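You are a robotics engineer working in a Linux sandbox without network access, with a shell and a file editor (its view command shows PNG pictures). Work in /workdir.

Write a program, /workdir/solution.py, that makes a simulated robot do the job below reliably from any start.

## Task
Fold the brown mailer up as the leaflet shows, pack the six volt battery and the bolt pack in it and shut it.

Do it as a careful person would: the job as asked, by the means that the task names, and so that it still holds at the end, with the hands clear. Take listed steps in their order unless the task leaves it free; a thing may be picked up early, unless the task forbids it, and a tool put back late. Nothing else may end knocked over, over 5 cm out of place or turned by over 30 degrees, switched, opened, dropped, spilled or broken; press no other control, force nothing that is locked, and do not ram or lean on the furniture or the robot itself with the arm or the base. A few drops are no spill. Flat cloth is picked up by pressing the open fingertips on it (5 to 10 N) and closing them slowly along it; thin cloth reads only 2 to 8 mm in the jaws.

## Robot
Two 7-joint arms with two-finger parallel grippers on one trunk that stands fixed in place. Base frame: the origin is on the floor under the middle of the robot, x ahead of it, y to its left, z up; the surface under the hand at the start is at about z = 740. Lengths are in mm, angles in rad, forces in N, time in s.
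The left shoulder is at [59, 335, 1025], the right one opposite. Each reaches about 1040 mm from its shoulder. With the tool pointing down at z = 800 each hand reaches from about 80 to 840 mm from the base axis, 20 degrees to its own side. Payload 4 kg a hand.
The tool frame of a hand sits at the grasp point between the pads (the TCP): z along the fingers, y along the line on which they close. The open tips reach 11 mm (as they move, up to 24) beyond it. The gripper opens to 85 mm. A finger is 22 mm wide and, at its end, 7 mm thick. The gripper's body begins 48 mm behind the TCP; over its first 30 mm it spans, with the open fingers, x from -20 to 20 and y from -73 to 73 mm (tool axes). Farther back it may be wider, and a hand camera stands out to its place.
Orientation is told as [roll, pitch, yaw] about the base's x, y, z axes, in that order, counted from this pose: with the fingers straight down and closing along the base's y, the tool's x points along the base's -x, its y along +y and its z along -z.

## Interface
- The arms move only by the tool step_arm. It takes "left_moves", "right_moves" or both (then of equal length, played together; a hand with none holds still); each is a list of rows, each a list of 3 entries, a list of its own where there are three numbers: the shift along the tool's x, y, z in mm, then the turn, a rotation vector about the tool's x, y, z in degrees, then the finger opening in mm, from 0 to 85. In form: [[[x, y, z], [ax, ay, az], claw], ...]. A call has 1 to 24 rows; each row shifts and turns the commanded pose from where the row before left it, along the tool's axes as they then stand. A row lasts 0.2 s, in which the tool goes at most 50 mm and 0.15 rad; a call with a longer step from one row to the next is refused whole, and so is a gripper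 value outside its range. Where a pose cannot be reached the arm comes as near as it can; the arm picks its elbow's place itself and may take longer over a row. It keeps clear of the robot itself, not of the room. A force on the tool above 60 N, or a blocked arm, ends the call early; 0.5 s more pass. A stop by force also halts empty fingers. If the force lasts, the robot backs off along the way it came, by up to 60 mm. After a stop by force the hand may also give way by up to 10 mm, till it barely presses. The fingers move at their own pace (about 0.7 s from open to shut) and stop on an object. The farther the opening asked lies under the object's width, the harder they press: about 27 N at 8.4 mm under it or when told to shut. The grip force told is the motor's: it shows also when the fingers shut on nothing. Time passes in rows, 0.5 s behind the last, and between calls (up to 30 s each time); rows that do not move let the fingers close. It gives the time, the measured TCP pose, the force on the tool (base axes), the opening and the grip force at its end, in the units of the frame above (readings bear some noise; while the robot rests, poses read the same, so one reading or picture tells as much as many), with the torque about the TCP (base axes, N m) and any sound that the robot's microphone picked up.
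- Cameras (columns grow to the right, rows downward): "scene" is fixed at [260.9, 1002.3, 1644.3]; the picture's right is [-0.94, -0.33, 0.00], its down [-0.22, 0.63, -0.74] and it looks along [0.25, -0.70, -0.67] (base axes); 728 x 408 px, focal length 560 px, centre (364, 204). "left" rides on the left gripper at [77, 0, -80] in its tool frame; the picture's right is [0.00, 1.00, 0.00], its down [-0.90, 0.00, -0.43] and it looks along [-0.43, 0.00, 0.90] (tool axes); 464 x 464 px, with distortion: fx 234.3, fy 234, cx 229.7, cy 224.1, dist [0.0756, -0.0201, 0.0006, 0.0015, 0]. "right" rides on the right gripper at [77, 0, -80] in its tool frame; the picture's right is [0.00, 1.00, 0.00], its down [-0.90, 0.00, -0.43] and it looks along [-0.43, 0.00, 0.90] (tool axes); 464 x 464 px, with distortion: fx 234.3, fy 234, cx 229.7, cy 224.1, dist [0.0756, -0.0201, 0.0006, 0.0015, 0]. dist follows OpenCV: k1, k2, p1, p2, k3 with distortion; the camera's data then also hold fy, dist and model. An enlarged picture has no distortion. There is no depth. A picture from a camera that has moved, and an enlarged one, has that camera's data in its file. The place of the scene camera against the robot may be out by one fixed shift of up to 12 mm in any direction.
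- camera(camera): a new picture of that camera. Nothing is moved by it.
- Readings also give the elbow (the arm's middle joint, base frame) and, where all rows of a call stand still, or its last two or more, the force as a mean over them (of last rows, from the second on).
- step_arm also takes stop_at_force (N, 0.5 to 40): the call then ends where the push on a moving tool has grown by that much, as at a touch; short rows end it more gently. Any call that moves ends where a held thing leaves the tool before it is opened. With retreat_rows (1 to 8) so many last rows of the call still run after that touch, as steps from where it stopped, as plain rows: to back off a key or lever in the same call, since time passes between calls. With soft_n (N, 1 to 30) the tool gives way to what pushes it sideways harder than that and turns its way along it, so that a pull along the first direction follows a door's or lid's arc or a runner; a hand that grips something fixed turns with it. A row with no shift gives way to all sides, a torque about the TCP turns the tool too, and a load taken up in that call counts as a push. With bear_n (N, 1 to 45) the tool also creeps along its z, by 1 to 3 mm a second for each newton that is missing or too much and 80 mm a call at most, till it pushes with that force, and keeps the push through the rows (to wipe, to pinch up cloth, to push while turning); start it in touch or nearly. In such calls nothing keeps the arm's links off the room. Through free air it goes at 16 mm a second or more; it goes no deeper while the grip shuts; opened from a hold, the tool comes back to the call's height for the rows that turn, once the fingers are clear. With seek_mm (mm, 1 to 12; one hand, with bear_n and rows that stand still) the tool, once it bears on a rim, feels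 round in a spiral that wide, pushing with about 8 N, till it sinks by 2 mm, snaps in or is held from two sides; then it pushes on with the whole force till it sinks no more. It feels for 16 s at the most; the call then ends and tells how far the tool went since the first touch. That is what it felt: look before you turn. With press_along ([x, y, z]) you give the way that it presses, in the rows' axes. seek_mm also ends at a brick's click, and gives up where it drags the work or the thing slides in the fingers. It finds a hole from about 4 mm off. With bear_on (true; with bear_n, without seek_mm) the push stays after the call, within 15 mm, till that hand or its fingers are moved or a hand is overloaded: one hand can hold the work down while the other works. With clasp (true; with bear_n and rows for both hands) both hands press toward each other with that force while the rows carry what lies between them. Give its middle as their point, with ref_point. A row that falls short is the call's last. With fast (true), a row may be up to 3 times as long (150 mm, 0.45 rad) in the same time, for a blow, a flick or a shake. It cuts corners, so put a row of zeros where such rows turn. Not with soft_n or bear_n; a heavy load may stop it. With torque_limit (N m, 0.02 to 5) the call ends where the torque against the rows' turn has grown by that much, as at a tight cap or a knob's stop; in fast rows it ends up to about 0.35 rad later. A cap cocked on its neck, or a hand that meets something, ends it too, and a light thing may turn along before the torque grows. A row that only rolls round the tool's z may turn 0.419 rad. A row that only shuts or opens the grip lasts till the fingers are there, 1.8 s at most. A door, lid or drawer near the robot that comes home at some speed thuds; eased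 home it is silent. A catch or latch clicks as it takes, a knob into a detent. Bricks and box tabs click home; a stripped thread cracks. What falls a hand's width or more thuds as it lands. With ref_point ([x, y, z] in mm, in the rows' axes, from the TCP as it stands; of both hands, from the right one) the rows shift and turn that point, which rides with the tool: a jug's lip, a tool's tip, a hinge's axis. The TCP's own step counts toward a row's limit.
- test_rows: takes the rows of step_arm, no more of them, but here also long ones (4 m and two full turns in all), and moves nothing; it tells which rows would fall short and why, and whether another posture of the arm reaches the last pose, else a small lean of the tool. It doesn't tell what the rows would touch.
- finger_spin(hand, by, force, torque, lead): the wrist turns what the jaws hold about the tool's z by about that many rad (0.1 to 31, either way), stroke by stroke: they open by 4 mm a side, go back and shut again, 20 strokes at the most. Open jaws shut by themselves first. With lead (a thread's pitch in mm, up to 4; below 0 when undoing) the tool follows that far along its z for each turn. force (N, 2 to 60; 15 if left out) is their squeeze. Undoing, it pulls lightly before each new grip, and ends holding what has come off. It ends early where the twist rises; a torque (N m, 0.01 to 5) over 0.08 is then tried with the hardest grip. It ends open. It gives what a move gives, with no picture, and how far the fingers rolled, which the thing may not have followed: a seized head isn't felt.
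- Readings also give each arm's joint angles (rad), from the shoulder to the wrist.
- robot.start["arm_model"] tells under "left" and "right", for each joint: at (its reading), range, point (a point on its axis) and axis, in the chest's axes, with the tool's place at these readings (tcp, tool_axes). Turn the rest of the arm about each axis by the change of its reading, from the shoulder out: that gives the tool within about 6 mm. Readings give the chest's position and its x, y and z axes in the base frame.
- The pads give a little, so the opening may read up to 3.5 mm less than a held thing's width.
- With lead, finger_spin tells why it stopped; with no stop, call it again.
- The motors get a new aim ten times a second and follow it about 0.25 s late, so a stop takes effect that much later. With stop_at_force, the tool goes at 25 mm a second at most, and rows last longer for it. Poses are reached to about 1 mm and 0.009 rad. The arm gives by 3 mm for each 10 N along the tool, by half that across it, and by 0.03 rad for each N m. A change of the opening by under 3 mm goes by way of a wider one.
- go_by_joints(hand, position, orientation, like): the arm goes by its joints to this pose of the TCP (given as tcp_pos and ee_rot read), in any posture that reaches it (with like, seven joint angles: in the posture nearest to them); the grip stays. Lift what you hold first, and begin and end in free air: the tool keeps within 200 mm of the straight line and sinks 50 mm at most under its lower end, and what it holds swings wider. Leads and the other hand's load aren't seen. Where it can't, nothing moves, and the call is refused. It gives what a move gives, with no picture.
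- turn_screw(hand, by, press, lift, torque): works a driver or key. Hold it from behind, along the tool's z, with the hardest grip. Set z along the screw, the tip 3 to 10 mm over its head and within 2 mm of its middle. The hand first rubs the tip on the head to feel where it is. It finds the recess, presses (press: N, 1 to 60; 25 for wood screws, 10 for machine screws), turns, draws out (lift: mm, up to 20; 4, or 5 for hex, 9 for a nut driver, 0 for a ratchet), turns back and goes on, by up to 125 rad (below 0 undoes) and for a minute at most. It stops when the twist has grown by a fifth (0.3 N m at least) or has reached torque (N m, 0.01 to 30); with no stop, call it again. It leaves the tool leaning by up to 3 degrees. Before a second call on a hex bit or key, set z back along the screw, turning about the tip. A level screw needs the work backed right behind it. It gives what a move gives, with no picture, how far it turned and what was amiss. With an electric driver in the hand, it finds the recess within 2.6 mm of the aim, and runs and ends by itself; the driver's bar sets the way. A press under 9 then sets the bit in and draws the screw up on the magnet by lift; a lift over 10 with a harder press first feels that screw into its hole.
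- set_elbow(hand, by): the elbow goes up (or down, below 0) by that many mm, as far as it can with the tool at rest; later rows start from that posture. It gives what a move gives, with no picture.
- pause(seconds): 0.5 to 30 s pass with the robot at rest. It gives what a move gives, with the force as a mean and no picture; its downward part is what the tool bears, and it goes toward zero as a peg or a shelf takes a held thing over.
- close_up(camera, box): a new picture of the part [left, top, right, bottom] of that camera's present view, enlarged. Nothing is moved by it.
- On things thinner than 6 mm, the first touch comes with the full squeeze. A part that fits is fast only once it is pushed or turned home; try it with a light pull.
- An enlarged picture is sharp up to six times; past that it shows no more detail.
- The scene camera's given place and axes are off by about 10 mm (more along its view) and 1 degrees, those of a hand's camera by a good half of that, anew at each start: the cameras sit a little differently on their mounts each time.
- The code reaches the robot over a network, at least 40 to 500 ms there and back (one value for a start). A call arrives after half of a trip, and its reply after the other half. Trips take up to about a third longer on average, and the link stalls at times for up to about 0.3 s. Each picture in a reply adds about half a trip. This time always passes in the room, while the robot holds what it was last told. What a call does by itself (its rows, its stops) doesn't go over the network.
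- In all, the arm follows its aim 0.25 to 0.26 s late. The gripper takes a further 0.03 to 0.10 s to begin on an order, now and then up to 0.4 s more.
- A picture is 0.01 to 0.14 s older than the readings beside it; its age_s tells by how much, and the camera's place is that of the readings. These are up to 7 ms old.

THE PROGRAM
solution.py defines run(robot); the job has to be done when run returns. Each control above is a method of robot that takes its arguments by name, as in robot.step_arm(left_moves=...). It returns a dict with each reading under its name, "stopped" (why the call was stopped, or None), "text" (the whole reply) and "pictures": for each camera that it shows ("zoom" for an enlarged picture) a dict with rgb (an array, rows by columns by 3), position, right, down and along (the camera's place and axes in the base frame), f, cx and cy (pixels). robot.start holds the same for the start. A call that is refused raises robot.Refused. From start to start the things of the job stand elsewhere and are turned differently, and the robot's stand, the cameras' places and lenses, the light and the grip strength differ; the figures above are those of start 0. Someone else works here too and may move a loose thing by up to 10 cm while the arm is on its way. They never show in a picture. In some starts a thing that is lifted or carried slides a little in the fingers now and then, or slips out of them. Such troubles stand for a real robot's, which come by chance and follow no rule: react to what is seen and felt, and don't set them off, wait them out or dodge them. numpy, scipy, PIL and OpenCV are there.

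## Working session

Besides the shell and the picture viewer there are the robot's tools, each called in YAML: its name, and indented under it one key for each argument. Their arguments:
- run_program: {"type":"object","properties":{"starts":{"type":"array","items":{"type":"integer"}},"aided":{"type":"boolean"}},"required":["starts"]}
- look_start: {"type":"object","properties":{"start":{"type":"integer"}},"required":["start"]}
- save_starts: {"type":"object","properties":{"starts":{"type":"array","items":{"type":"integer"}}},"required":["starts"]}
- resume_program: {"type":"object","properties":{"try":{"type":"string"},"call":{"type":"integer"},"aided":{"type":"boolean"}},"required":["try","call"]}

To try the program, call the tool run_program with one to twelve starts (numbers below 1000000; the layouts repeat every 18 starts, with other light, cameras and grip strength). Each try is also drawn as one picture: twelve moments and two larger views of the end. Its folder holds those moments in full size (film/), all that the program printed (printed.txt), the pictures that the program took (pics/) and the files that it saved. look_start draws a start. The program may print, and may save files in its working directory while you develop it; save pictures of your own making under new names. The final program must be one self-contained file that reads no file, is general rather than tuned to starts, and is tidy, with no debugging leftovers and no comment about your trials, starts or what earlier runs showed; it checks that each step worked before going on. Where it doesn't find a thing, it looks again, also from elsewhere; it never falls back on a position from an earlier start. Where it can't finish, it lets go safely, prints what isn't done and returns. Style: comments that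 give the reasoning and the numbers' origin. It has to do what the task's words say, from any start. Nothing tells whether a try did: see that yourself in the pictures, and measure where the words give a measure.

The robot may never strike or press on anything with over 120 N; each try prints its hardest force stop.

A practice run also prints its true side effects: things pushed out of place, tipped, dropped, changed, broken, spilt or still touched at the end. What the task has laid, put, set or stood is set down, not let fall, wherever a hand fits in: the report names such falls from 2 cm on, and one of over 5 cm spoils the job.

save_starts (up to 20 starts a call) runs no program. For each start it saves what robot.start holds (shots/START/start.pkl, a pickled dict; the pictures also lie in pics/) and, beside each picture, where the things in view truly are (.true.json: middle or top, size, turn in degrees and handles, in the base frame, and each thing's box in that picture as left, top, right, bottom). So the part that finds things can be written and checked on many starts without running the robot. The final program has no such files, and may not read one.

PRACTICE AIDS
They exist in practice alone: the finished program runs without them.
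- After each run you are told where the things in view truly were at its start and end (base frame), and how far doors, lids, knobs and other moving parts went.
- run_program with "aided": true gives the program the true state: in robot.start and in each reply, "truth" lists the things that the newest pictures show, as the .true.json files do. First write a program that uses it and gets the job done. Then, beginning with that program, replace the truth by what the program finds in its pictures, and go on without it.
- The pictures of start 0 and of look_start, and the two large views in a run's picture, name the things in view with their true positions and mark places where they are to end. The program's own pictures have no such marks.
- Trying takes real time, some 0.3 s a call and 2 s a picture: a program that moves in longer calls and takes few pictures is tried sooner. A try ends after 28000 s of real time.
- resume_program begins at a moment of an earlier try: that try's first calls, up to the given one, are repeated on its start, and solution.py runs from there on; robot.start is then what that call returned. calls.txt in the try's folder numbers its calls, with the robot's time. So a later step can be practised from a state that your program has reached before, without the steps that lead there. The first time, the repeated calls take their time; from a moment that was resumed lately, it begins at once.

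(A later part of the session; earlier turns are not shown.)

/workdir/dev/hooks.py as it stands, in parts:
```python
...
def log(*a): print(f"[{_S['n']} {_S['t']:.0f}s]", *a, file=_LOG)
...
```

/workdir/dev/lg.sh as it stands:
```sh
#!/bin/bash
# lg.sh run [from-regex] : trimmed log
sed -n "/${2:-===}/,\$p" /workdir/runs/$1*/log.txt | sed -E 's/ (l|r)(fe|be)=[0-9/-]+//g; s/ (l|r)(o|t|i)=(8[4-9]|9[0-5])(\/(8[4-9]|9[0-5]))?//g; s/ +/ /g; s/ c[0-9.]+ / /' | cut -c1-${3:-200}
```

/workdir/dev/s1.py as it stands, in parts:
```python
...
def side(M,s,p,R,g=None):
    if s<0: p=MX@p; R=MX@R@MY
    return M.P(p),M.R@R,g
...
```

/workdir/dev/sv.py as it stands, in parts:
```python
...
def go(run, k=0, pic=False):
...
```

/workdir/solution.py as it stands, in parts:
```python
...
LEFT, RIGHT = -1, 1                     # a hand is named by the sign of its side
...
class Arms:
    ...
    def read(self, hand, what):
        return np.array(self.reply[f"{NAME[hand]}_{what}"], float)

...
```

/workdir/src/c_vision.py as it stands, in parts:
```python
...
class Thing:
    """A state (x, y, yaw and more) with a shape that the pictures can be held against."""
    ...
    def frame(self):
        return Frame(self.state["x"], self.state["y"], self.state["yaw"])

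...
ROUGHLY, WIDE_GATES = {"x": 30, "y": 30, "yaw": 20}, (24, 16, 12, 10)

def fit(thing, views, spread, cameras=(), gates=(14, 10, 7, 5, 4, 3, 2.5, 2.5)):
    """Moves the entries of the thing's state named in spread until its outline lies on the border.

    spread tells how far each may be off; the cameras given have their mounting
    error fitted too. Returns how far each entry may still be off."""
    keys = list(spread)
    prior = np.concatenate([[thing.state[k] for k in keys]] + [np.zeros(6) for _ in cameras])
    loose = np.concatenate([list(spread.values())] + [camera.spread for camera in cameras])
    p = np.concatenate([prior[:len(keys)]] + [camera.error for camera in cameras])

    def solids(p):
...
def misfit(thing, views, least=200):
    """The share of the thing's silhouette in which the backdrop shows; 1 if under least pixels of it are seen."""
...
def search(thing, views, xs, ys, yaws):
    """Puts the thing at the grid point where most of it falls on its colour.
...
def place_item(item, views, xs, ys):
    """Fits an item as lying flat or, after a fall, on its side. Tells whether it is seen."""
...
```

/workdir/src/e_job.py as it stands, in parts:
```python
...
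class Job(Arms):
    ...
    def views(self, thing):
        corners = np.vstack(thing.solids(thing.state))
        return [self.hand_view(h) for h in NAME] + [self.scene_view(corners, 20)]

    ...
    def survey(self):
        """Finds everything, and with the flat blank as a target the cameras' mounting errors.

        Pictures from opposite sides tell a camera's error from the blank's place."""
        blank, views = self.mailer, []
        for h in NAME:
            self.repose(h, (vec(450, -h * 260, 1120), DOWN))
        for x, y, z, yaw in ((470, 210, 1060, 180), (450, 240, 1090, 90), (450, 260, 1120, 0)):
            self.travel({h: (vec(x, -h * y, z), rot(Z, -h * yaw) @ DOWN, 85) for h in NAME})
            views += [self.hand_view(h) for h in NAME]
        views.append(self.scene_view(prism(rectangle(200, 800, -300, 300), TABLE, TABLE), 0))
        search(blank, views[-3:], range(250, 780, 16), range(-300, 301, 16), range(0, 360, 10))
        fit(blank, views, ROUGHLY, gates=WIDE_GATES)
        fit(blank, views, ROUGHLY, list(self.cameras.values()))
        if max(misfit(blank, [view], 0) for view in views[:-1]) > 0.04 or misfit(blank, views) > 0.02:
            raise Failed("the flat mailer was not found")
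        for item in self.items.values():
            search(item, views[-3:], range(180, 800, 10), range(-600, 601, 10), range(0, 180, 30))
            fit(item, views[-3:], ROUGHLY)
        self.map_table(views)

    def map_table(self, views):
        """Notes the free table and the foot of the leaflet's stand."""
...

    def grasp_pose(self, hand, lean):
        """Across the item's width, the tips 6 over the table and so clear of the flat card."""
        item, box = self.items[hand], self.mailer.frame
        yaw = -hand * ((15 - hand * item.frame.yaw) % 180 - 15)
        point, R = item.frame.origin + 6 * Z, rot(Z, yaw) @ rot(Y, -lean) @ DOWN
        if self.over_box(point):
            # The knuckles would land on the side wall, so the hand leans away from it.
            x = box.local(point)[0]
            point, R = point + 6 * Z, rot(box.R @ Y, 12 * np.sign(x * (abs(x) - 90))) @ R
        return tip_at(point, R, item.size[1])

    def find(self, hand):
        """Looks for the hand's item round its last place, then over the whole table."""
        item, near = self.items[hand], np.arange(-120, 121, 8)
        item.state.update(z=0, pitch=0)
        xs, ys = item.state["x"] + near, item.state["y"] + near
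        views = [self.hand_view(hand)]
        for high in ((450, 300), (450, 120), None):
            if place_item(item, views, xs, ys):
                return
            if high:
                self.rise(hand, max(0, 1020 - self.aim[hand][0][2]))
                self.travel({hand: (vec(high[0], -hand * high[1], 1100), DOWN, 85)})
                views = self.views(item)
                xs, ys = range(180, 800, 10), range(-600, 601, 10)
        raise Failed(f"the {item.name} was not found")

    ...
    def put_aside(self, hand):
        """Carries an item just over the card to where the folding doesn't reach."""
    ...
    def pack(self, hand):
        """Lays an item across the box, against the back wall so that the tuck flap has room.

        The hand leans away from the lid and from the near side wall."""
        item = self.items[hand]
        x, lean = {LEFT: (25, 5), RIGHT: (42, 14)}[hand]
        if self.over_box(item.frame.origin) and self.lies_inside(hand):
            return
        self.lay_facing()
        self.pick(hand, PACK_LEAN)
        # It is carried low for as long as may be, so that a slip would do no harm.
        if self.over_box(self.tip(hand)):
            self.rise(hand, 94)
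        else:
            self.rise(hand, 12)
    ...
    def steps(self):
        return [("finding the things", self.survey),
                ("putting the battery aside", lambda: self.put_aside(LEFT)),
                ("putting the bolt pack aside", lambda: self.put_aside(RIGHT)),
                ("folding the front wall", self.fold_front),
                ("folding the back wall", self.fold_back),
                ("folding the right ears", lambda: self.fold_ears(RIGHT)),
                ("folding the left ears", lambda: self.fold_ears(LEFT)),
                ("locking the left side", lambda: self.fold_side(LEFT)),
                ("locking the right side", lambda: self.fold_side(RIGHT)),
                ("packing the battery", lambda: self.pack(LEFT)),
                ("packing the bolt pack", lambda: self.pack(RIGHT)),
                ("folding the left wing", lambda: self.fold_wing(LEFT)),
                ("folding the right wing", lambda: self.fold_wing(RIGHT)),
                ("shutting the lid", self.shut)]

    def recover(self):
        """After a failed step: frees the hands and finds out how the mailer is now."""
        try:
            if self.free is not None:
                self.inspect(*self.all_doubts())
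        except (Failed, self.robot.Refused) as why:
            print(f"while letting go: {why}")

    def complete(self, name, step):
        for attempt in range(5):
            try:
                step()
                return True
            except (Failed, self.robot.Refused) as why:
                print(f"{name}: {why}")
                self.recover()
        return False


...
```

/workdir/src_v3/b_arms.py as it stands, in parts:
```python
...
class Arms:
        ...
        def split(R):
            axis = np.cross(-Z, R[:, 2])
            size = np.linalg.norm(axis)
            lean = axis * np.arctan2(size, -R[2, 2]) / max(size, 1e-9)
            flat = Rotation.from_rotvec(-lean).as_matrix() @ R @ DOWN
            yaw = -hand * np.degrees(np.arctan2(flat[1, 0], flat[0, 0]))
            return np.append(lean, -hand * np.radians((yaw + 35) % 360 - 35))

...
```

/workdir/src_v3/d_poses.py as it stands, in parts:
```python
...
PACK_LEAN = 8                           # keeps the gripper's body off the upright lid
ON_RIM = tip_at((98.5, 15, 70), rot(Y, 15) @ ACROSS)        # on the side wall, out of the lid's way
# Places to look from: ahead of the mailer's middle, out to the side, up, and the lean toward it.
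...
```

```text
truly, at the end (base frame, mm): brown mailer middle [489.0, -10.0, 741.0], turned -89.0 degrees; brown mailer right wall top middle [491.0, -100.0, 809.0], turned to 90.8 degrees (shut 90.0, open 0.0); brown mailer left wall top middle [488.0, 80.0, 809.0], turned to 90.9 degrees (shut 90.0, open 0.0); brown mailer right outer wall middle [491.0, -104.0, 776.0], turned to 89.6 degrees (shut 90.0, open 0.0); brown mailer left outer wall middle [488.0, 83.0, 776.0], turned to 89.6 degrees (shut 90.0, open 0.0); brown mailer right front ear middle [459.0, -101.0, 775.0], turned to 89.8 degrees (shut 90.0, open 0.0); brown mailer right inner wall middle [491.0, -97.0, 776.0], turned to 88.6 degrees (shut 90.0, open 0.0); brown mailer left inner wall middle [488.0, 76.0, 776.0], turned to 88.5 degrees (shut 90.0, open 0.0); brown mailer right lid wing middle [492.0, -93.0, 782.0], turned to 89.2 degrees (shut 90.0, open 0.0); brown mailer left front ear middle [456.0, 79.0, 775.0], turned to 89.5 degrees (shut 90.0, open 0.0); brown mailer left lid wing middle [490.0, 69.0, 782.0], turned to 96.6 degrees (shut 90.0, open 0.0); brown mailer lid middle [489.0, -10.0, 807.0], turned to 91.3 degrees (shut 90.0, open 0.0); brown mailer tuck flap middle [438.0, -11.0, 774.0], turned to 88.3 degrees (shut 90.0, open 0.0); brown mailer front wall middle [434.0, -11.0, 775.0], turned to 87.8 degrees (shut 90.0, open 0.0); brown mailer back wall middle [543.0, -9.0, 776.0], turned to 91.1 degrees (shut 90.0, open 0.0); leaflet middle [877.0, 26.0, 873.0], turned -80.0 degrees
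truly, parts that move: brown mailer right inner wall turns from 90 (shut) to 0 (open) degrees: 0 at the start, 0 to 110 on the way, 88.6 at the end; brown mailer right wall top turns from 90 (shut) to 0 (open) degrees: 0 at the start, 0 to 98 on the way, 90.8 at the end; brown mailer right outer wall turns from 90 (shut) to 0 (open) degrees: -0 at the start, -0.1 to 90.4 on the way, 89.6 at the end; brown mailer right back ear turns from 90 (shut) to 0 (open) degrees: 0 at the start, -36 to 158.6 on the way, 89.5 at the end; brown mailer right front ear turns from 90 (shut) to 0 (open) degrees: -0 at the start, -27.9 to 161.2 on the way, 89.8 at the end; brown mailer left inner wall turns from 90 (shut) to 0 (open) degrees: 0 at the start, 0 to 108.6 on the way, 88.5 at the end; brown mailer left wall top turns from 90 (shut) to 0 (open) degrees: 0 at the start, -0.9 to 98.4 on the way, 90.9 at the end; brown mailer left back ear turns from 90 (shut) to 0 (open) degrees: 0 at the start, -36 to 157.8 on the way, 89.5 at the end
The mailer is folded, packed and shut.

start 138: the program ran to its end; ended at 729 s after 445 calls; force stops 0; side effects: none; picture: runs/055_start138/film.png
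truly, at the start (base frame, mm): brown mailer middle [428.0, 70.0, 741.0], turned -70.0 degrees; six volt battery middle [514.0, 437.0, 752.0], turned -26.0 degrees; brown mailer inside top [431.0, 71.0, 743.0], turned -70.0 degrees; bolt pack middle [583.0, -198.0, 749.0], turned 75.0 degrees; brown mailer left lid wing middle [554.0, 230.0, 741.0], turned to 0.0 degrees (shut 90.0, open 0.0); brown mailer left back ear middle [470.0, 206.0, 741.0], turned to 0.0 degrees (shut 90.0, open 0.0); brown mailer left inner wall middle [358.0, 259.0, 741.0], turned to 0.0 degrees (shut 90.0, open 0.0); brown mailer right outer wall middle [472.0, -50.0, 741.0], turned to -0.0 degrees (shut 90.0, open 0.0); brown mailer right wall top middle [485.0, -85.0, 741.0], turned to 0.0 degrees (shut 90.0, open 0.0); brown mailer right inner wall middle [497.0, -119.0, 741.0], turned to 0.0 degrees (shut 90.0, open 0.0); brown mailer right front ear middle [386.0, -67.0, 741.0], turned to -0.0 degrees (shut 90.0, open 0.0); brown mailer left wall top middle [371.0, 225.0, 741.0], turned to 0.0 degrees (shut 90.0, open 0.0); brown mailer right back ear middle [548.0, -7.0, 741.0], turned to 0.0 degrees (shut 90.0, open 0.0); brown mailer left outer wall middle [384.0, 189.0, 741.0], turned to -0.0 degrees (shut 90.0, open 0.0); brown mailer front wall middle [345.0, 40.0, 741.0], turned to 0.0 degrees (shut 90.0, open 0.0); brown mailer back wall middle [510.0, 100.0, 741.0], turned to -0.0 degrees (shut 90.0, open 0.0)
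truly, at the end (base frame, mm): brown mailer middle [484.0, -8.0, 741.0], turned -86.0 degrees; brown mailer left wall top middle [478.0, 82.0, 810.0], turned to 88.2 degrees (shut 90.0, open 0.0); brown mailer right wall top middle [491.0, -98.0, 810.0], turned to 87.8 degrees (shut 90.0, open 0.0); brown mailer left outer wall middle [478.0, 85.0, 776.0], turned to 89.6 degrees (shut 90.0, open 0.0); brown mailer right outer wall middle [491.0, -101.0, 776.0], turned to 89.6 degrees (shut 90.0, open 0.0); brown mailer left inner wall middle [479.0, 78.0, 776.0], turned to 91.2 degrees (shut 90.0, open 0.0); brown mailer right front ear middle [460.0, -100.0, 775.0], turned to 89.9 degrees (shut 90.0, open 0.0); brown mailer left front ear middle [447.0, 80.0, 775.0], turned to 89.5 degrees (shut 90.0, open 0.0); brown mailer left lid wing middle [481.0, 72.0, 782.0], turned to 94.1 degrees (shut 90.0, open 0.0); brown mailer right inner wall middle [490.0, -94.0, 776.0], turned to 91.6 degrees (shut 90.0, open 0.0); brown mailer lid middle [485.0, -8.0, 807.0], turned to 91.3 degrees (shut 90.0, open 0.0); brown mailer back wall middle [538.0, -4.0, 776.0], turned to 91.1 degrees (shut 90.0, open 0.0); brown mailer tuck flap middle [433.0, -11.0, 774.0], turned to 88.3 degrees (shut 90.0, open 0.0); brown mailer front wall middle [430.0, -12.0, 775.0], turned to 88.5 degrees (shut 90.0, open 0.0); leaflet middle [863.0, 39.0, 873.0], turned -104.0 degrees
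truly, parts that move: brown mailer left lid wing turns from 90 (shut) to 0 (open) degrees: 0 at the start, 0 to 161.7 on the way, 94.1 at the end; brown mailer left back ear turns from 90 (shut) to 0 (open) degrees: 0 at the start, -27.8 to 153.8 on the way, 89.5 at the end; brown mailer left inner wall turns from 90 (shut) to 0 (open) degrees: 0 at the start, 0 to 107.8 on the way, 91.2 at the end; brown mailer right outer wall turns from 90 (shut) to 0 (open) degrees: -0 at the start, -0 to 90.4 on the way, 89.6 at the end; brown mailer right wall top turns from 90 (shut) to 0 (open) degrees: 0 at the start, 0 to 98.1 on the way, 87.8 at the end; brown mailer right inner wall turns from 90 (shut) to 0 (open) degrees: 0 at the start, 0 to 110.1 on the way, 91.6 at the end; brown mailer right front ear turns from 90 (shut) to 0 (open) degrees: -0 at the start, -23 to 163 on the way, 89.9 at the end; brown mailer left wall top turns from 90 (shut) to 0 (open) degrees: 0 at the start, -0.9 to 94.7 on the way, 88.2 at the end
The mailer is folded, packed and shut.

start 139: the program ran to its end; ended at 870 s after 450 calls; force stops 0; side effects: none; picture: runs/055_start139/film.png
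truly, at the start (base frame, mm): brown mailer middle [509.0, -38.0, 741.0], turned -27.0 degrees; six volt battery middle [420.0, 260.0, 752.0], turned 86.0 degrees; brown mailer inside top [511.0, -35.0, 743.0], turned -27.0 degrees; bolt pack middle [681.0, -382.0, 749.0], turned 10.0 degrees; brown mailer left lid wing middle [492.0, 166.0, 741.0], turned to 0.0 degrees (shut 90.0, open 0.0); brown mailer lid middle [588.0, 118.0, 741.0], turned to -0.0 degrees (shut 90.0, open 0.0); brown mailer right front ear middle [572.0, -167.0, 741.0], turned to -0.0 degrees (shut 90.0, open 0.0); brown mailer back wall middle [549.0, 40.0, 741.0], turned to -0.0 degrees (shut 90.0, open 0.0); brown mailer left back ear middle [447.0, 90.0, 741.0], turned to 0.0 degrees (shut 90.0, open 0.0); brown mailer front wall middle [470.0, -116.0, 741.0], turned to 0.0 degrees (shut 90.0, open 0.0); brown mailer tuck flap middle [625.0, 191.0, 741.0], turned to -0.0 degrees (shut 90.0, open 0.0); brown mailer right lid wing middle [684.0, 69.0, 741.0], turned to 0.0 degrees (shut 90.0, open 0.0); brown mailer left outer wall middle [396.0, 19.0, 741.0], turned to -0.0 degrees (shut 90.0, open 0.0); brown mailer right outer wall middle [623.0, -96.0, 741.0], turned to -0.0 degrees (shut 90.0, open 0.0); brown mailer right back ear middle [650.0, -12.0, 741.0], turned to 0.0 degrees (shut 90.0, open 0.0); brown mailer left wall top middle [362.0, 36.0, 741.0], turned to 0.0 degrees (shut 90.0, open 0.0)
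truly, at the end (base frame, mm): brown mailer middle [492.0, -6.0, 741.0], turned -86.0 degrees; brown mailer left wall top middle [487.0, 84.0, 809.0], turned to 90.4 degrees (shut 90.0, open 0.0); brown mailer right wall top middle [498.0, -96.0, 810.0], turned to 89.5 degrees (shut 90.0, open 0.0); brown mailer left outer wall middle [486.0, 87.0, 776.0], turned to 89.6 degrees (shut 90.0, open 0.0); brown mailer right outer wall middle [499.0, -99.0, 776.0], turned to 89.6 degrees (shut 90.0, open 0.0); brown mailer left inner wall middle [487.0, 80.0, 776.0], turned to 89.0 degrees (shut 90.0, open 0.0); brown mailer right inner wall middle [498.0, -92.0, 776.0], turned to 89.9 degrees (shut 90.0, open 0.0); brown mailer left lid wing middle [489.0, 74.0, 782.0], turned to 94.6 degrees (shut 90.0, open 0.0); brown mailer lid middle [493.0, -6.0, 807.0], turned to 91.4 degrees (shut 90.0, open 0.0); brown mailer back wall middle [546.0, -2.0, 776.0], turned to 91.1 degrees (shut 90.0, open 0.0); brown mailer tuck flap middle [441.0, -9.0, 774.0], turned to 88.3 degrees (shut 90.0, open 0.0); brown mailer front wall middle [438.0, -9.0, 775.0], turned to 89.0 degrees (shut 90.0, open 0.0); leaflet middle [887.0, -45.0, 873.0], turned -94.0 degrees
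truly, parts that move: brown mailer left lid wing turns from 90 (shut) to 0 (open) degrees: 0 at the start, 0 to 162.2 on the way, 94.6 at the end; brown mailer lid turns from 90 (shut) to 0 (open) degrees: -0 at the start, -4.3 to 91.4 on the way, 91.4 at the end; brown mailer right front ear turns from 90 (shut) to 0 (open) degrees: -0 at the start, -24 to 157.1 on the way, 90 at the end; brown mailer back wall turns from 90 (shut) to 0 (open) degrees: -0 at the start, -0.3 to 151.4 on the way, 91.1 at the end; brown mailer left back ear turns from 90 (shut) to 0 (open) degrees: 0 at the start, -41.4 to 156.5 on the way, 89.5 at the end; brown mailer front wall turns from 90 (shut) to 0 (open) degrees: 0 at the start, 0 to 145.2 on the way, 89 at the end; brown mailer tuck flap turns from 90 (shut) to 0 (open) degrees: -0 at the start, -0.1 to 114.6 on the way, 88.3 at the end; brown mailer right lid wing turns from 90 (shut) to 0 (open) degrees: 0 at the start, 0 to 162.7 on the way, 92.7 at the end
The mailer is folded, packed and shut.

start 140: the program ran to its end; ended at 689 s after 449 calls; force stops 0; side effects: none; picture: runs/055_start140/film.png
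truly, at the start (base frame, mm): brown mailer middle [422.0, 74.0, 741.0], turned -173.0 degrees; six volt battery middle [313.0, 368.0, 752.0], turned 53.0 degrees; brown mailer inside top [422.0, 70.0, 743.0], turned -173.0 degrees; bolt pack middle [382.0, -329.0, 749.0], turned -57.0 degrees; brown mailer left front ear middle [524.0, 174.0, 741.0], turned to -0.0 degrees (shut 90.0, open 0.0); brown mailer lid middle [443.0, -99.0, 741.0], turned to -0.0 degrees (shut 90.0, open 0.0); brown mailer front wall middle [411.0, 161.0, 741.0], turned to 0.0 degrees (shut 90.0, open 0.0); brown mailer back wall middle [432.0, -13.0, 741.0], turned to -0.0 degrees (shut 90.0, open 0.0); brown mailer tuck flap middle [452.0, -181.0, 741.0], turned to -0.0 degrees (shut 90.0, open 0.0); brown mailer left lid wing middle [549.0, -86.0, 741.0], turned to 0.0 degrees (shut 90.0, open 0.0); brown mailer right lid wing middle [336.0, -111.0, 741.0], turned to 0.0 degrees (shut 90.0, open 0.0); brown mailer left back ear middle [545.0, 2.0, 741.0], turned to 0.0 degrees (shut 90.0, open 0.0); brown mailer right back ear middle [319.0, -25.0, 741.0], turned to 0.0 degrees (shut 90.0, open 0.0); brown mailer left outer wall middle [548.0, 90.0, 741.0], turned to -0.0 degrees (shut 90.0, open 0.0); brown mailer left wall top middle [585.0, 94.0, 741.0], turned to 0.0 degrees (shut 90.0, open 0.0); brown mailer right front ear middle [298.0, 147.0, 741.0], turned to -0.0 degrees (shut 90.0, open 0.0)
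truly, at the end (base frame, mm): brown mailer middle [443.0, -10.0, 741.0], turned -89.0 degrees; brown mailer right wall top middle [444.0, -100.0, 810.0], turned to 89.1 degrees (shut 90.0, open 0.0); brown mailer left wall top middle [442.0, 80.0, 810.0], turned to 90.4 degrees (shut 90.0, open 0.0); brown mailer right outer wall middle [444.0, -104.0, 776.0], turned to 89.6 degrees (shut 90.0, open 0.0); brown mailer left outer wall middle [442.0, 84.0, 776.0], turned to 89.6 degrees (shut 90.0, open 0.0); brown mailer right front ear middle [413.0, -100.0, 775.0], turned to 89.8 degrees (shut 90.0, open 0.0); brown mailer right inner wall middle [444.0, -96.0, 776.0], turned to 90.3 degrees (shut 90.0, open 0.0); brown mailer left inner wall middle [442.0, 76.0, 776.0], turned to 89.0 degrees (shut 90.0, open 0.0); brown mailer left front ear middle [410.0, 80.0, 775.0], turned to 89.5 degrees (shut 90.0, open 0.0); brown mailer left lid wing middle [443.0, 71.0, 782.0], turned to 93.1 degrees (shut 90.0, open 0.0); brown mailer lid middle [443.0, -10.0, 807.0], turned to 91.3 degrees (shut 90.0, open 0.0); brown mailer tuck flap middle [391.0, -11.0, 775.0], turned to 88.3 degrees (shut 90.0, open 0.0); brown mailer front wall middle [387.0, -11.0, 775.0], turned to 87.4 degrees (shut 90.0, open 0.0); brown mailer back wall middle [496.0, -9.0, 776.0], turned to 91.1 degrees (shut 90.0, open 0.0); leaflet middle [761.0, 90.0, 873.0], turned -95.0 degrees; masking tape middle [810.0, -390.0, 752.0], turned -78.0 degrees
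truly, parts that move: brown mailer left front ear turns from 90 (shut) to 0 (open) degrees: -0 at the start, -26 to 158 on the way, 89.5 at the end; brown mailer lid turns from 90 (shut) to 0 (open) degrees: -0 at the start, -4.6 to 91.4 on the way, 91.3 at the end; brown mailer front wall turns from 90 (shut) to 0 (open) degrees: 0 at the start, 0 to 146 on the way, 87.4 at the end; brown mailer back wall turns from 90 (shut) to 0 (open) degrees: -0 at the start, -0.4 to 153.2 on the way, 91.1 at the end; brown mailer tuck flap turns from 90 (shut) to 0 (open) degrees: -0 at the start, -0 to 115.5 on the way, 88.3 at the end; brown mailer left lid wing turns from 90 (shut) to 0 (open) degrees: 0 at the start, 0 to 161.6 on the way, 93.1 at the end; brown mailer right lid wing turns from 90 (shut) to 0 (open) degrees: 0 at the start, 0 to 165 on the way, 95.1 at the end; brown mailer left back ear turns from 90 (shut) to 0 (open) degrees: 0 at the start, -48.4 to 157.5 on the way, 89.5 at the end
The mailer is folded, packed and shut.

start 141: the program ran to its end; ended at 759 s after 456 calls; force stops 0; side effects: none; picture: runs/055_start141/film.png
truly, at the start (base frame, mm): brown mailer middle [485.0, 98.0, 741.0], turned -164.0 degrees; six volt battery middle [531.0, 325.0, 752.0], turned 2.0 degrees; brown mailer inside top [486.0, 94.0, 743.0], turned -164.0 degrees; bolt pack middle [579.0, -325.0, 749.0], turned -10.0 degrees; brown mailer tuck flap middle [557.0, -149.0, 741.0], turned to -0.0 degrees (shut 90.0, open 0.0); brown mailer lid middle [533.0, -70.0, 741.0], turned to -0.0 degrees (shut 90.0, open 0.0); brown mailer right lid wing middle [430.0, -100.0, 741.0], turned to 0.0 degrees (shut 90.0, open 0.0); brown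 mailer front wall middle [460.0, 182.0, 741.0], turned to 0.0 degrees (shut 90.0, open 0.0); brown mailer left lid wing middle [636.0, -40.0, 741.0], turned to 0.0 degrees (shut 90.0, open 0.0); brown mailer left front ear middle [570.0, 213.0, 741.0], turned to -0.0 degrees (shut 90.0, open 0.0); brown mailer back wall middle [509.0, 13.0, 741.0], turned to -0.0 degrees (shut 90.0, open 0.0); brown mailer right back ear middle [400.0, -17.0, 741.0], turned to 0.0 degrees (shut 90.0, open 0.0); brown mailer left outer wall middle [607.0, 133.0, 741.0], turned to -0.0 degrees (shut 90.0, open 0.0); brown mailer right front ear middle [351.0, 149.0, 741.0], turned to -0.0 degrees (shut 90.0, open 0.0); brown mailer left wall top middle [643.0, 144.0, 741.0], turned to 0.0 degrees (shut 90.0, open 0.0); brown mailer left back ear middle [618.0, 46.0, 741.0], turned to 0.0 degrees (shut 90.0, open 0.0)
truly, at the end (base frame, mm): brown mailer middle [489.0, -2.0, 741.0], turned -88.0 degrees; brown mailer left wall top middle [487.0, 88.0, 810.0], turned to 90.2 degrees (shut 90.0, open 0.0); brown mailer right wall top middle [492.0, -92.0, 809.0], turned to 92.4 degrees (shut 90.0, open 0.0); brown mailer right outer wall middle [492.0, -96.0, 776.0], turned to 89.6 degrees (shut 90.0, open 0.0); brown mailer left outer wall middle [487.0, 91.0, 776.0], turned to 89.6 degrees (shut 90.0, open 0.0); brown mailer right inner wall middle [492.0, -89.0, 776.0], turned to 87.0 degrees (shut 90.0, open 0.0); brown mailer left inner wall middle [487.0, 84.0, 776.0], turned to 89.2 degrees (shut 90.0, open 0.0); brown mailer left lid wing middle [489.0, 78.0, 782.0], turned to 94.1 degrees (shut 90.0, open 0.0); brown mailer lid middle [490.0, -2.0, 807.0], turned to 91.4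 degrees (shut 90.0, open 0.0); brown mailer tuck flap middle [438.0, -4.0, 774.0], turned to 88.3 degrees (shut 90.0, open 0.0); brown mailer front wall middle [435.0, -4.0, 775.0], turned to 88.9 degrees (shut 90.0, open 0.0); brown mailer back wall middle [543.0, -1.0, 776.0], turned to 91.1 degrees (shut 90.0, open 0.0); leaflet middle [846.0, 111.0, 873.0], turned -77.0 degrees
truly, parts that move: brown mailer tuck flap turns from 90 (shut) to 0 (open) degrees: -0 at the start, -0 to 113.4 on the way, 88.3 at the end; brown mailer lid turns from 90 (shut) to 0 (open) degrees: -0 at the start, -4.4 to 91.4 on the way, 91.4 at the end; brown mailer right lid wing turns from 90 (shut) to 0 (open) degrees: 0 at the start, 0 to 160 on the way, 92.7 at the end; brown mailer front wall turns from 90 (shut) to 0 (open) degrees: 0 at the start, 0 to 145.7 on the way, 88.9 at the end; brown mailer left lid wing turns from 90 (shut) to 0 (open) degrees: 0 at the start, 0 to 162.8 on the way, 94.1 at the end; brown mailer left front ear turns from 90 (shut) to 0 (open) degrees: -0 at the start, -25.4 to 159.7 on the way, 89.5 at the end; brown mailer back wall turns from 90 (shut) to 0 (open) degrees: -0 at the start, -0.4 to 152.4 on the way, 91.1 at the end; brown mailer right back ear turns from 90 (shut) to 0 (open) degrees: 0 at the start, -45.4 to 154.8 on the way, 89.6 at the end
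packing the battery: stopped in row 2 (left hand): the held thing left the tool; the commanded pose is now the measured one
The mailer is folded, packed and shut.

start 142: the program ran to its end; ended at 780 s after 453 calls; force stops 0; side effects: none; picture: runs/055_start142/film.png
truly, at the start (base frame, mm): brown mailer middle [631.0, -3.0, 741.0], turned 59.0 degrees; six volt battery middle [450.0, 389.0, 752.0], turned -122.0 degrees; brown mailer inside top [627.0, -1.0, 743.0], turned 59.0 degrees; bolt pack middle [654.0, -236.0, 749.0], turned 133.0 degrees; brown mailer left inner wall middle [528.0, -177.0, 741.0], turned to 0.0 degrees (shut 90.0, open 0.0); brown mailer left wall top middle [546.0, -145.0, 741.0], turned to 0.0 degrees (shut 90.0, open 0.0); brown mailer left outer wall middle [566.0, -113.0, 741.0], turned to -0.0 degrees (shut 90.0, open 0.0); brown mailer right lid wing middle [536.0, 178.0, 741.0], turned to 0.0 degrees (shut 90.0, open 0.0); brown mailer left back ear middle [498.0, -57.0, 741.0], turned to 0.0 degrees (shut 90.0, open 0.0); brown mailer left front ear middle [647.0, -146.0, 741.0], turned to -0.0 degrees (shut 90.0, open 0.0); brown mailer tuck flap middle [410.0, 128.0, 741.0], turned to -0.0 degrees (shut 90.0, open 0.0); brown mailer lid middle [481.0, 86.0, 741.0], turned to -0.0 degrees (shut 90.0, open 0.0); brown mailer left lid wing middle [426.0, -6.0, 741.0], turned to 0.0 degrees (shut 90.0, open 0.0); brown mailer right back ear middle [615.0, 139.0, 741.0], turned to 0.0 degrees (shut 90.0, open 0.0); brown mailer back wall middle [555.0, 42.0, 741.0], turned to -0.0 degrees (shut 90.0, open 0.0); brown mailer front wall middle [706.0, -48.0, 741.0], turned to 0.0 degrees (shut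 90.0, open 0.0)
truly, at the end (base frame, mm): brown mailer middle [481.0, -16.0, 741.0], turned -89.0 degrees; brown mailer right wall top middle [483.0, -107.0, 810.0], turned to 90.1 degrees (shut 90.0, open 0.0); brown mailer left wall top middle [480.0, 74.0, 810.0], turned to 85.6 degrees (shut 90.0, open 0.0); brown mailer right outer wall middle [483.0, -110.0, 776.0], turned to 89.6 degrees (shut 90.0, open 0.0); brown mailer left outer wall middle [480.0, 77.0, 776.0], turned to 89.6 degrees (shut 90.0, open 0.0); brown mailer right inner wall middle [483.0, -103.0, 776.0], turned to 89.3 degrees (shut 90.0, open 0.0); brown mailer left inner wall middle [480.0, 70.0, 777.0], turned to 93.7 degrees (shut 90.0, open 0.0); brown mailer left front ear middle [450.0, 73.0, 775.0], turned to 89.5 degrees (shut 90.0, open 0.0); brown mailer right lid wing middle [484.0, -99.0, 782.0], turned to 89.2 degrees (shut 90.0, open 0.0); brown mailer lid middle [482.0, -16.0, 807.0], turned to 91.3 degrees (shut 90.0, open 0.0); brown mailer tuck flap middle [430.0, -17.0, 775.0], turned to 88.3 degrees (shut 90.0, open 0.0); brown mailer front wall middle [427.0, -17.0, 775.0], turned to 88.8 degrees (shut 90.0, open 0.0); brown mailer back wall middle [535.0, -16.0, 776.0], turned to 91.1 degrees (shut 90.0, open 0.0)
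truly, parts that move: brown mailer left inner wall turns from 90 (shut) to 0 (open) degrees: 0 at the start, 0 to 107.5 on the way, 93.7 at the end; brown mailer left wall top turns from 90 (shut) to 0 (open) degrees: 0 at the start, -0.9 to 91.4 on the way, 85.6 at the end; brown mailer left outer wall turns from 90 (shut) to 0 (open) degrees: -0 at the start, -0.6 to 90.4 on the way, 89.6 at the end; brown mailer right lid wing turns from 90 (shut) to 0 (open) degrees: 0 at the start, 0 to 164 on the way, 89.2 at the end; brown mailer left back ear turns from 90 (shut) to 0 (open) degrees: 0 at the start, -27.9 to 155.8 on the way, 89.5 at the end; brown mailer left front ear turns from 90 (shut) to 0 (open) degrees: -0 at the start, -26.2 to 160.7 on the way, 89.5 at the end; brown mailer tuck flap turns from 90 (shut) to 0 (open) degrees: -0 at the start, -0 to 116.2 on the way, 88.3 at the end; brown mailer lid turns from 90 (shut) to 0 (open) degrees: -0 at the start, -4.2 to 91.4 on the way, 91.3 at the end
The mailer is folded, packed and shut.

start 143: the program ran to its end; ended at 724 s after 448 calls; force stops 0; side effects: none; picture: runs/055_start143/film.png
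truly, at the start (base frame, mm): brown mailer middle [527.0, -59.0, 741.0], turned -117.0 degrees; six volt battery middle [675.0, 338.0, 752.0], turned -2.0 degrees; brown mailer inside top [531.0, -61.0, 743.0], turned -117.0 degrees; bolt pack middle [579.0, -372.0, 749.0], turned 127.0 degrees; brown mailer right wall top middle [451.0, -206.0, 741.0], turned to 0.0 degrees (shut 90.0, open 0.0); brown mailer right outer wall middle [468.0, -173.0, 741.0], turned to -0.0 degrees (shut 90.0, open 0.0); brown mailer right back ear middle [552.0, -200.0, 741.0], turned to 0.0 degrees (shut 90.0, open 0.0); brown mailer right inner wall middle [434.0, -238.0, 741.0], turned to 0.0 degrees (shut 90.0, open 0.0); brown mailer left front ear middle [503.0, 82.0, 741.0], turned to -0.0 degrees (shut 90.0, open 0.0); brown mailer right lid wing middle [633.0, -235.0, 741.0], turned to 0.0 degrees (shut 90.0, open 0.0); brown mailer right front ear middle [398.0, -121.0, 741.0], turned to -0.0 degrees (shut 90.0, open 0.0); brown mailer left wall top middle [603.0, 87.0, 741.0], turned to 0.0 degrees (shut 90.0, open 0.0); brown mailer left inner wall middle [620.0, 120.0, 741.0], turned to 0.0 degrees (shut 90.0, open 0.0); brown mailer left outer wall middle [586.0, 54.0, 741.0], turned to -0.0 degrees (shut 90.0, open 0.0); brown mailer back wall middle [605.0, -100.0, 741.0], turned to -0.0 degrees (shut 90.0, open 0.0); brown mailer lid middle [682.0, -140.0, 741.0], turned to -0.0 degrees (shut 90.0, open 0.0)
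truly, at the end (base frame, mm): brown mailer middle [494.0, -3.0, 741.0], turned -86.0 degrees; brown mailer right wall top middle [500.0, -93.0, 809.0], turned to 91.2 degrees (shut 90.0, open 0.0); brown mailer left wall top middle [488.0, 87.0, 809.0], turned to 90.9 degrees (shut 90.0, open 0.0); brown mailer right outer wall middle [500.0, -96.0, 776.0], turned to 89.6 degrees (shut 90.0, open 0.0); brown mailer left outer wall middle [488.0, 91.0, 776.0], turned to 89.6 degrees (shut 90.0, open 0.0); brown mailer right inner wall middle [500.0, -89.0, 776.0], turned to 88.2 degrees (shut 90.0, open 0.0); brown mailer left inner wall middle [488.0, 83.0, 776.0], turned to 88.5 degrees (shut 90.0, open 0.0); brown mailer left lid wing middle [490.0, 76.0, 782.0], turned to 96.9 degrees (shut 90.0, open 0.0); brown mailer lid middle [494.0, -3.0, 807.0], turned to 91.3 degrees (shut 90.0, open 0.0); brown mailer tuck flap middle [443.0, -6.0, 774.0], turned to 88.3 degrees (shut 90.0, open 0.0); brown mailer front wall middle [440.0, -6.0, 775.0], turned to 89.2 degrees (shut 90.0, open 0.0); brown mailer back wall middle [547.0, 1.0, 776.0], turned to 91.1 degrees (shut 90.0, open 0.0); leaflet middle [914.0, -135.0, 873.0], turned -85.0 degrees
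truly, parts that move: brown mailer right wall top turns from 90 (shut) to 0 (open) degrees: 0 at the start, 0 to 99.3 on the way, 91.2 at the end; brown mailer right outer wall turns from 90 (shut) to 0 (open) degrees: -0 at the start, -0 to 90.4 on the way, 89.6 at the end; brown mailer right back ear turns from 90 (shut) to 0 (open) degrees: 0 at the start, -34.3 to 157.3 on the way, 89.7 at the end; brown mailer right inner wall turns from 90 (shut) to 0 (open) degrees: 0 at the start, 0 to 107.7 on the way, 88.2 at the end; brown mailer left front ear turns from 90 (shut) to 0 (open) degrees: -0 at the start, -24.4 to 159.1 on the way, 89.5 at the end; brown mailer right lid wing turns from 90 (shut) to 0 (open) degrees: 0 at the start, 0 to 162.3 on the way, 93.3 at the end; brown mailer right front ear turns from 90 (shut) to 0 (open) degrees: -0 at the start, -24.4 to 158.4 on the way, 89.7 at the end; brown mailer left wall top turns from 90 (shut) to 0 (open) degrees: 0 at the start, -0.9 to 98.7 on the way, 90.9 at the end
The mailer is folded, packed and shut.
```

```bash
cd /workdir; grep -hE "FAILED|BAD|thud|crack|Traceback" runs/055*/log.txt | cut -c1-150; echo; grep -h "lid end" runs/055*/log.txt | awk '{printf $5" "}'; echo; grep -h "\] slip" runs/055*/log.txt | cut -d' ' -f4-7 | tr -d '\n' | sed 's/None//g'; echo; for s in 132 141; do dev/lg.sh 055_start$s '=== 9' 130 | grep -v "look\|inspect\|let_go" | sed -n '6,16p'; done; grep -h "STOP" runs/055*/log.txt | sed -E 's/^\[[^]]*\] STOP //; s/in row [0-9]+//' | cut -c1-70 | sort | uniq -c
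```

```text
[303 496s] FAILED packing the battery Failed('stopped in row 2 (left hand): the held thing left the tool; the commanded pose is now the measured one')
[305 524s] FAILED packing the battery Failed('stopped in row 2 (left hand): the held thing left the tool; the commanded pose is now the measured one')

139 140 142 138 136 101 139 144 125 143 143 139 
[0.2 1.2] [2.8 0.3] [0.4 1.6] [-0.1  0.4] [ 2.3 -1.8] [1.7 0.3] [ 3.6 -1.2] [1.7 0. ] [1.3 1.2] [2.  0.2] [ 4.9 -2.5] [1.3 0.1] [ 5.3 -2.5] [2.6 0.3] [0.3 1.5] [0.7 0.3] [-2.4 -0.7] [ 2.3 -0. ][0.6 1.1] [0.8 0.3] [ 3.7 -0.8] [ 0. -0.] [0.2 1.4] [1.4 0.3] 
[299 489s] . pick l F[ 0.2 -0.1 -0.1] g77.2 tip[-430. 104.3 12.4] 
[300 491s] . grip l F[-0.4 -0.4 2.2] g49.9 tip[-430.2 105.4 6.4] 
[301 492s] . pack l F[-0.6 0. -3.5] g49.9 tip[-430.2 105.4 18.6] 
[302 494s] . pack l F[-0.2 -0.5 -3.2] g49.9 tip[-215.6 -0. 19.2] 
[303 496s] STOP pack in row 2 (left hand): the held thing left the tool; the commanded pose is now the 
[303 496s] . pack l F[-0.2 -0.2 -0.4] g0.0 tip[-199.6 -10.1 99.9] 
[303 496s] FAILED packing the battery Failed('stopped in row 2 (left hand): the held thing left the tool; the commanded pose is no
[304 497s] . grip l F[-0.1 -0.2 0.7] g61.1 tip[-199.7 -10.8 105.2] 
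[310 503s] . pick l F[ 0. -0.1 0.5] g84.8 tip[-199.8 -19. 138.1] 
[311 504s] . pick l F[ 0.7 -1.1 0.6] g84.8 tip[-194.7 -19.9 70.8] 
[312 504s] find battery (97, 49, 24) [470.3 202.1 -0.5] None
[301 518s] . pick l F[ 0. -0.2 -0.4] g77.2 tip[-427.2 58.1 13.5] 
[302 520s] . grip l F[0.5 0.1 0.3] g50.0 tip[-427.3 59.4 6.7] 
[303 521s] . pack l F[ 0.7 -0.4 -2.8] g50.0 tip[-426.8 57.9 17.5] 
[304 523s] . pack l F[1.8 2.9 8.4] g49.5 tip[-214.7 0.5 23.9] 
[305 524s] STOP pack in row 2 (left hand): the held thing left the tool; the commanded pose is now the 
[305 524s] . pack l F[-0.3 -2.3 2.3] g0.0 tip[-205.5 -4.8 49. ] 
[305 524s] FAILED packing the battery Failed('stopped in row 2 (left hand): the held thing left the tool; the commanded pose is no
[306 526s] . grip l F[ 0.9 0.4 -0.1] g61.5 tip[-208.5 -5.2 52.7] 
[312 531s] . pick l F[0.2 0.3 0.1] g85.3 tip[-201.8 -11.6 142. ] 
[313 532s] . pick l F[ 1.4 -0.4 0. ] g85.3 tip[-203. -16.3 70.4] 
[314 532s] find battery (97, 49, 24) [480.7 218.5 5.9] None
     12 let_go   (left hand): the held thing left the tool; the commanded pose
     23 lift_front_edge   (left hand): the force on the tool changed by as muc
     14 lock_side   (left hand): the held thing left the tool; the commanded p
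     11 lock_side   (right hand): the held thing left the tool; the commanded 
     12 pack   (left hand): the force on the tool changed by as much as was as
      2 pack   (left hand): the held thing left the tool; the commanded pose i
     12 pack   (right hand): the force on the tool changed by as much as was a
     11 set_down   (left hand): the force on the tool changed by as much as wa
     10 set_down   (right hand): the force on the tool changed by as much as w
      6 shut   (left hand): the held thing left the tool; the commanded pose i
```

```bash
cd /workdir; cat > dev/jumps.py <<'E'
import re,sys,glob,numpy as np
for f in sorted(sum((glob.glob(f'/workdir/runs/{a}*/log.txt') for a in sys.argv[1:]),[])):
    last=None; items={}; o=[]; moved=False; stage=''
    for l in open(f):
        if '===' in l: stage=l.split()[3]
        if re.search(r'\. (drag|slide)',l): moved=True
        m=re.search(r'(look\w* \w+ mf\S+ c\S+|survey) \[([^\]]*)\]',l)
        if m:
            p=np.array(m[2].split(),float)
            if last is not None and not moved and np.linalg.norm((p-last)[:2])>22: o.append(f"M s{stage} {m[1].split()[1] if ' ' in m[1] else ''} {(p-last).round()}")
            last=p; moved=False
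        if re.search(r'\. (set_down|release|put_aside|pack)',l): items.pop('battery' if ' l F' in l else 'bolt pack',None)
        m=re.search(r'find (battery|bolt pack) (\(.*?\) )?\[([^\]]*)\]',l)
        if m:
            p=np.array(m[3].split(),float)
            if m[1] in items and np.linalg.norm((p-items[m[1]])[:2])>12: o.append(f"{m[1]} s{stage} {(p-items[m[1]]).round()}")
            items[m[1]]=p
    if o: print(f.split('/')[-2],o)
E
python3 dev/jumps.py 04 05; for d in runs/055*; do echo -n "$(basename $d | cut -c10-):"; awk '/=== 1 /,/=== 3 /' $d/log.txt | grep -c "\] find" | tr '\n' ' '; done
```

```text
040_start2 ['M s13 inspect [ 15. -18.   0.]']
040_start3 ['M s13 hold [ 13. -24.   1.]', 'M s13 inspect [ 24. -25.  -0.]', 'M s13 hold [ 14. -21.   2.]', 'M s13 inspect [ 16. -28.   2.]', 'M s13 hold [ 12. -22.   2.]', 'M s13 inspect [ 12. -20.   2.]']
040_start7 ['M s13 hold [ 14. -20.   1.]', 'M s13 inspect [ 20. -24.   0.]', 'M s13 hold [ 14. -21.   1.]', 'M s13 inspect [ 26. -24.   1.]', 'M s13 inspect [  8. -21.  -2.]']
041_start11 ['bolt pack s2 [11. 19. -0.]']
041_start6 ['battery s1 [18. 20.  2.]']
046_start13 ['bolt pack s2 [-21. -13.   3.]']
047_start33 ['battery s9 [ 0. 54.  1.]', 'battery s9 [ 0. 28.  0.]']
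048_start21 ['battery s9 [-24.  87.   0.]']
053_start120 ['bolt pack s10 [-6. 12. -4.]', 'bolt pack s10 [  6. -13.   6.]', 'bolt pack s10 [-6. 12. -6.]']
055_start140 ['bolt pack s2 [ 84. -42.   3.]']
055_start143 ['bolt pack s10 [35. 38.  1.]']
129:4 130:2 131:4 132:4 134:4 136:4 138:2 139:4 140:6 141:4 142:4 143:4 
```

```bash
cd /workdir; cp -r src src_v4; python3 - <<'E'
def sub(f,a,b):
    s=open(f).read(); assert s.count(a)==1,(f,a,s.count(a)); open(f,'w').write(s.replace(a,b))
C,J,D='src/c_vision.py','src/e_job.py','src/d_poses.py'
sub(J,'''        for item in self.items.values():
            search(item, views[-3:], range(180, 800, 10), range(-600, 601, 10), range(0, 180, 30))
            fit(item, views[-3:], ROUGHLY)
        self.map_table(views)
''','''        for h, item in self.items.items():
            if not place_item(item, views[-3:], *WHOLE_TABLE):
                self.find(h)
        # Each item is handled by the hand on its side.
        self.items = dict(zip((RIGHT, LEFT), sorted(self.items.values(), key=lambda item: item.state["y"])))
        self.map_table(views)
''')
sub(J,'''                xs, ys = range(180, 800, 10), range(-600, 601, 10)
''','''                xs, ys = WHOLE_TABLE
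''')
sub(C,'''

def fit(thing''','''
WHOLE_TABLE = range(180, 800, 10), range(-600, 601, 10)     # as far as the hands reach


def fit(thing''')
sub(J,'''        x, lean = {LEFT: (25, 5), RIGHT: (42, 14)}[hand]
''','''        x, lean = PLACES[item.name]
''')
sub(D,'''ON_RIM =''','''# How far from the box's middle an item is laid, toward its hand, and the lean that keeps
# the knuckles off the side wall there. That leaves 20 between the two for a finger.
PLACES = {"battery": (25, 5), "bolt pack": (42, 14)}
ON_RIM =''')
sub(J,'''    def grasp_pose(self''','''    def hand_for(self, name):
        return next(hand for hand, item in self.items.items() if item.name == name)

    def grasp_pose(self''')
sub(J,'lambda: self.put_aside(LEFT)','lambda: self.put_aside(self.hand_for("battery"))')
sub(J,'lambda: self.put_aside(RIGHT)','lambda: self.put_aside(self.hand_for("bolt pack"))')
sub(J,'lambda: self.pack(LEFT)','lambda: self.pack(self.hand_for("battery"))')
sub(J,'lambda: self.pack(RIGHT)','lambda: self.pack(self.hand_for("bolt pack"))')
sub(J,'''        except (Failed, self.robot.Refused) as why:
            print(f"while''','''        except Exception as why:
            print(f"while''')
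sub(J,'''    def complete(self, name, step):
''','''    def complete(self, name, step):
        """Tries a step until it works. Whatever stops it, the hands are freed afterwards."""
''')
sub(J,'''            except (Failed, self.robot.Refused) as why:
                print(f"{name}''','''            except Exception as why:
                print(f"{name}''')
E
cat src/0_head.py; dev/mk.sh final; python3 - <<'E'
import ast,re,collections
s=open('/workdir/solution.py').read(); t=ast.parse(s)
words=collections.Counter(re.findall(r'\w+',s))
names=[n.name for n in ast.walk(t) if isinstance(n,(ast.FunctionDef,ast.ClassDef))]+[a.asname or a.name for n in ast.walk(t) if isinstance(n,(ast.Import,ast.ImportFrom)) for a in n.names]+[n.id for n in ast.walk(t) if isinstance(n,ast.Name) and isinstance(n.ctx,ast.Store)]
print([n for n in set(names) if words[n]<2]); print(max(map(len,s.splitlines())))
E
cat > tmp/f4.py <<'E'
import sys; sys.argv=['x']
exec(open('/workdir/dev/sv.py').read().split("if __name__ == '__main__':\n    for r")[0])
import io,contextlib,time,os
for r in sorted(glob.glob('/workdir/runs/049*')+glob.glob('/workdir/runs/05[35]*')):
    with contextlib.redirect_stdout(io.StringIO()): views,b=go(os.path.basename(r))
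    o=''
    for it in (("battery","green",(97,49,24)),("pack","yellow",(66,40,18))):
        item=Thing(*it); t=time.process_time(); ok=place_item(item,views[-3:],*WHOLE_TABLE); t=time.process_time()-t
        u=fit(item,views[-3:],{'x':15,'y':15,'yaw':15},gates=(2.5,))
        o+=f" | {ok} w{item.size[1]} mf{misfit(item,views[-3:]):.2f} u{max(u.values()):.1f} {item.frame.xyt.round()} {t:.0f}s"
    print(r[-3:],o)
E
python3 tmp/f4.py
```

```text
"""Folds the brown mailer, packs the battery and the bolt pack in it and shuts it.

The order is the leaflet's: front and back wall up, the four ears in, each side rolled over
the ears until its tabs click into the base, then the contents, the wings and the lid with
its tuck flap. One hand holds the mailer while the other folds. A model of the blank, with
an angle for every crease, is fitted to the pictures before and after each move that matters.
"""
['least_squares']
120
108  | True w49 mf0.00 u1.6 [549. 415.   7.] 1s | True w40 mf0.00 u1.9 [ 639. -214.   -1.] 1s
109  | True w49 mf0.00 u0.9 [381. 177.   2.] 1s | True w40 mf0.00 u3.3 [ 556. -491.   42.] 1s
112  | True w49 mf0.00 u1.2 [596. 204.   4.] 1s | True w40 mf0.01 u1.3 [ 592. -409.   -8.] 1s
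113  | True w49 mf0.00 u1.0 [413. 270.  33.] 1s | True w40 mf0.00 u1.3 [ 533. -318.   25.] 1s
114  | True w49 mf0.00 u0.8 [580. 340.  39.] 1s | True w40 mf0.00 u0.7 [ 454. -279.  160.] 1s
117  | True w49 mf0.01 u1.4 [522. 342. 169.] 1s | True w40 mf0.01 u3.0 [ 654. -258.   25.] 1s
118  | True w49 mf0.01 u1.6 [589. 290.  51.] 1s | True w40 mf0.00 u1.1 [ 549. -288.   14.] 1s
119  | True w49 mf0.00 u0.6 [568. 391. 128.] 1s | True w40 mf0.01 u1.7 [ 381. -337.    6.] 1s
120  | True w49 mf0.00 u0.6 [512. 437. 154.] 1s | True w40 mf0.00 u1.9 [ 584. -199.   76.] 1s
125  | True w49 mf0.00 u1.8 [675. 338.  -2.] 1s | True w40 mf0.00 u2.0 [ 579. -373.  126.] 1s
120  | True w49 mf0.00 u0.6 [512. 437. 154.] 1s | True w40 mf0.00 u1.9 [ 584. -200.   76.] 1s
127  | True w49 mf0.00 u1.1 [381. 177.   3.] 1s | True w40 mf0.00 u0.8 [ 555. -491.   43.] 1s
128  | True w49 mf0.02 u0.7 [579. 261. 119.] 1s | True w40 mf0.03 u2.5 [ 511. -361.  113.] 1s
133  | True w49 mf0.00 u1.2 [343. 401. 145.] 1s | True w40 mf0.01 u1.9 [ 469. -246.   29.] 1s
129  | True w49 mf0.02 u0.6 [625. 312.  91.] 1s | True w40 mf0.20 u1.6 [ 346. -232.  113.] 1s
130  | True w49 mf0.01 u0.7 [597. 203.   3.] 1s | True w40 mf0.00 u1.7 [ 594. -409.   -7.] 1s
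131  | True w49 mf0.00 u1.0 [413. 270.  33.] 1s | True w40 mf0.00 u2.1 [ 535. -317.   25.] 1s
132  | True w49 mf0.01 u1.3 [580. 341.  39.] 1s | True w40 mf0.00 u2.3 [ 453. -277.  163.] 1s
134  | True w49 mf0.00 u0.9 [384. 200.  78.] 1s | True w40 mf0.00 u1.1 [ 440. -371.   16.] 1s
136  | True w49 mf0.00 u1.2 [589. 291.  51.] 1s | True w40 mf0.00 u2.5 [ 551. -287.   14.] 1s
138  | True w49 mf0.00 u0.8 [513. 436. 154.] 1s | True w40 mf0.02 u2.2 [ 583. -200.   75.] 1s
139  | True w49 mf0.00 u0.8 [421. 260.  86.] 1s | True w40 mf0.00 u3.3 [ 683. -383.   10.] 1s
140  | True w49 mf0.00 u0.9 [314. 369.  52.] 1s | True w40 mf0.00 u2.3 [ 383. -327.  124.] 1s
141  | True w49 mf0.01 u0.9 [532. 326.   1.] 1s | True w40 mf0.00 u2.3 [ 579. -325.  170.] 1s
142  | True w49 mf0.01 u1.3 [448. 389.  58.] 1s | True w40 mf0.00 u1.0 [ 654. -236.  132.] 1s
143  | True w49 mf0.02 u1.0 [676. 340.  -3.] 1s | True w40 mf0.00 u1.6 [ 580. -372.  126.] 1s
```

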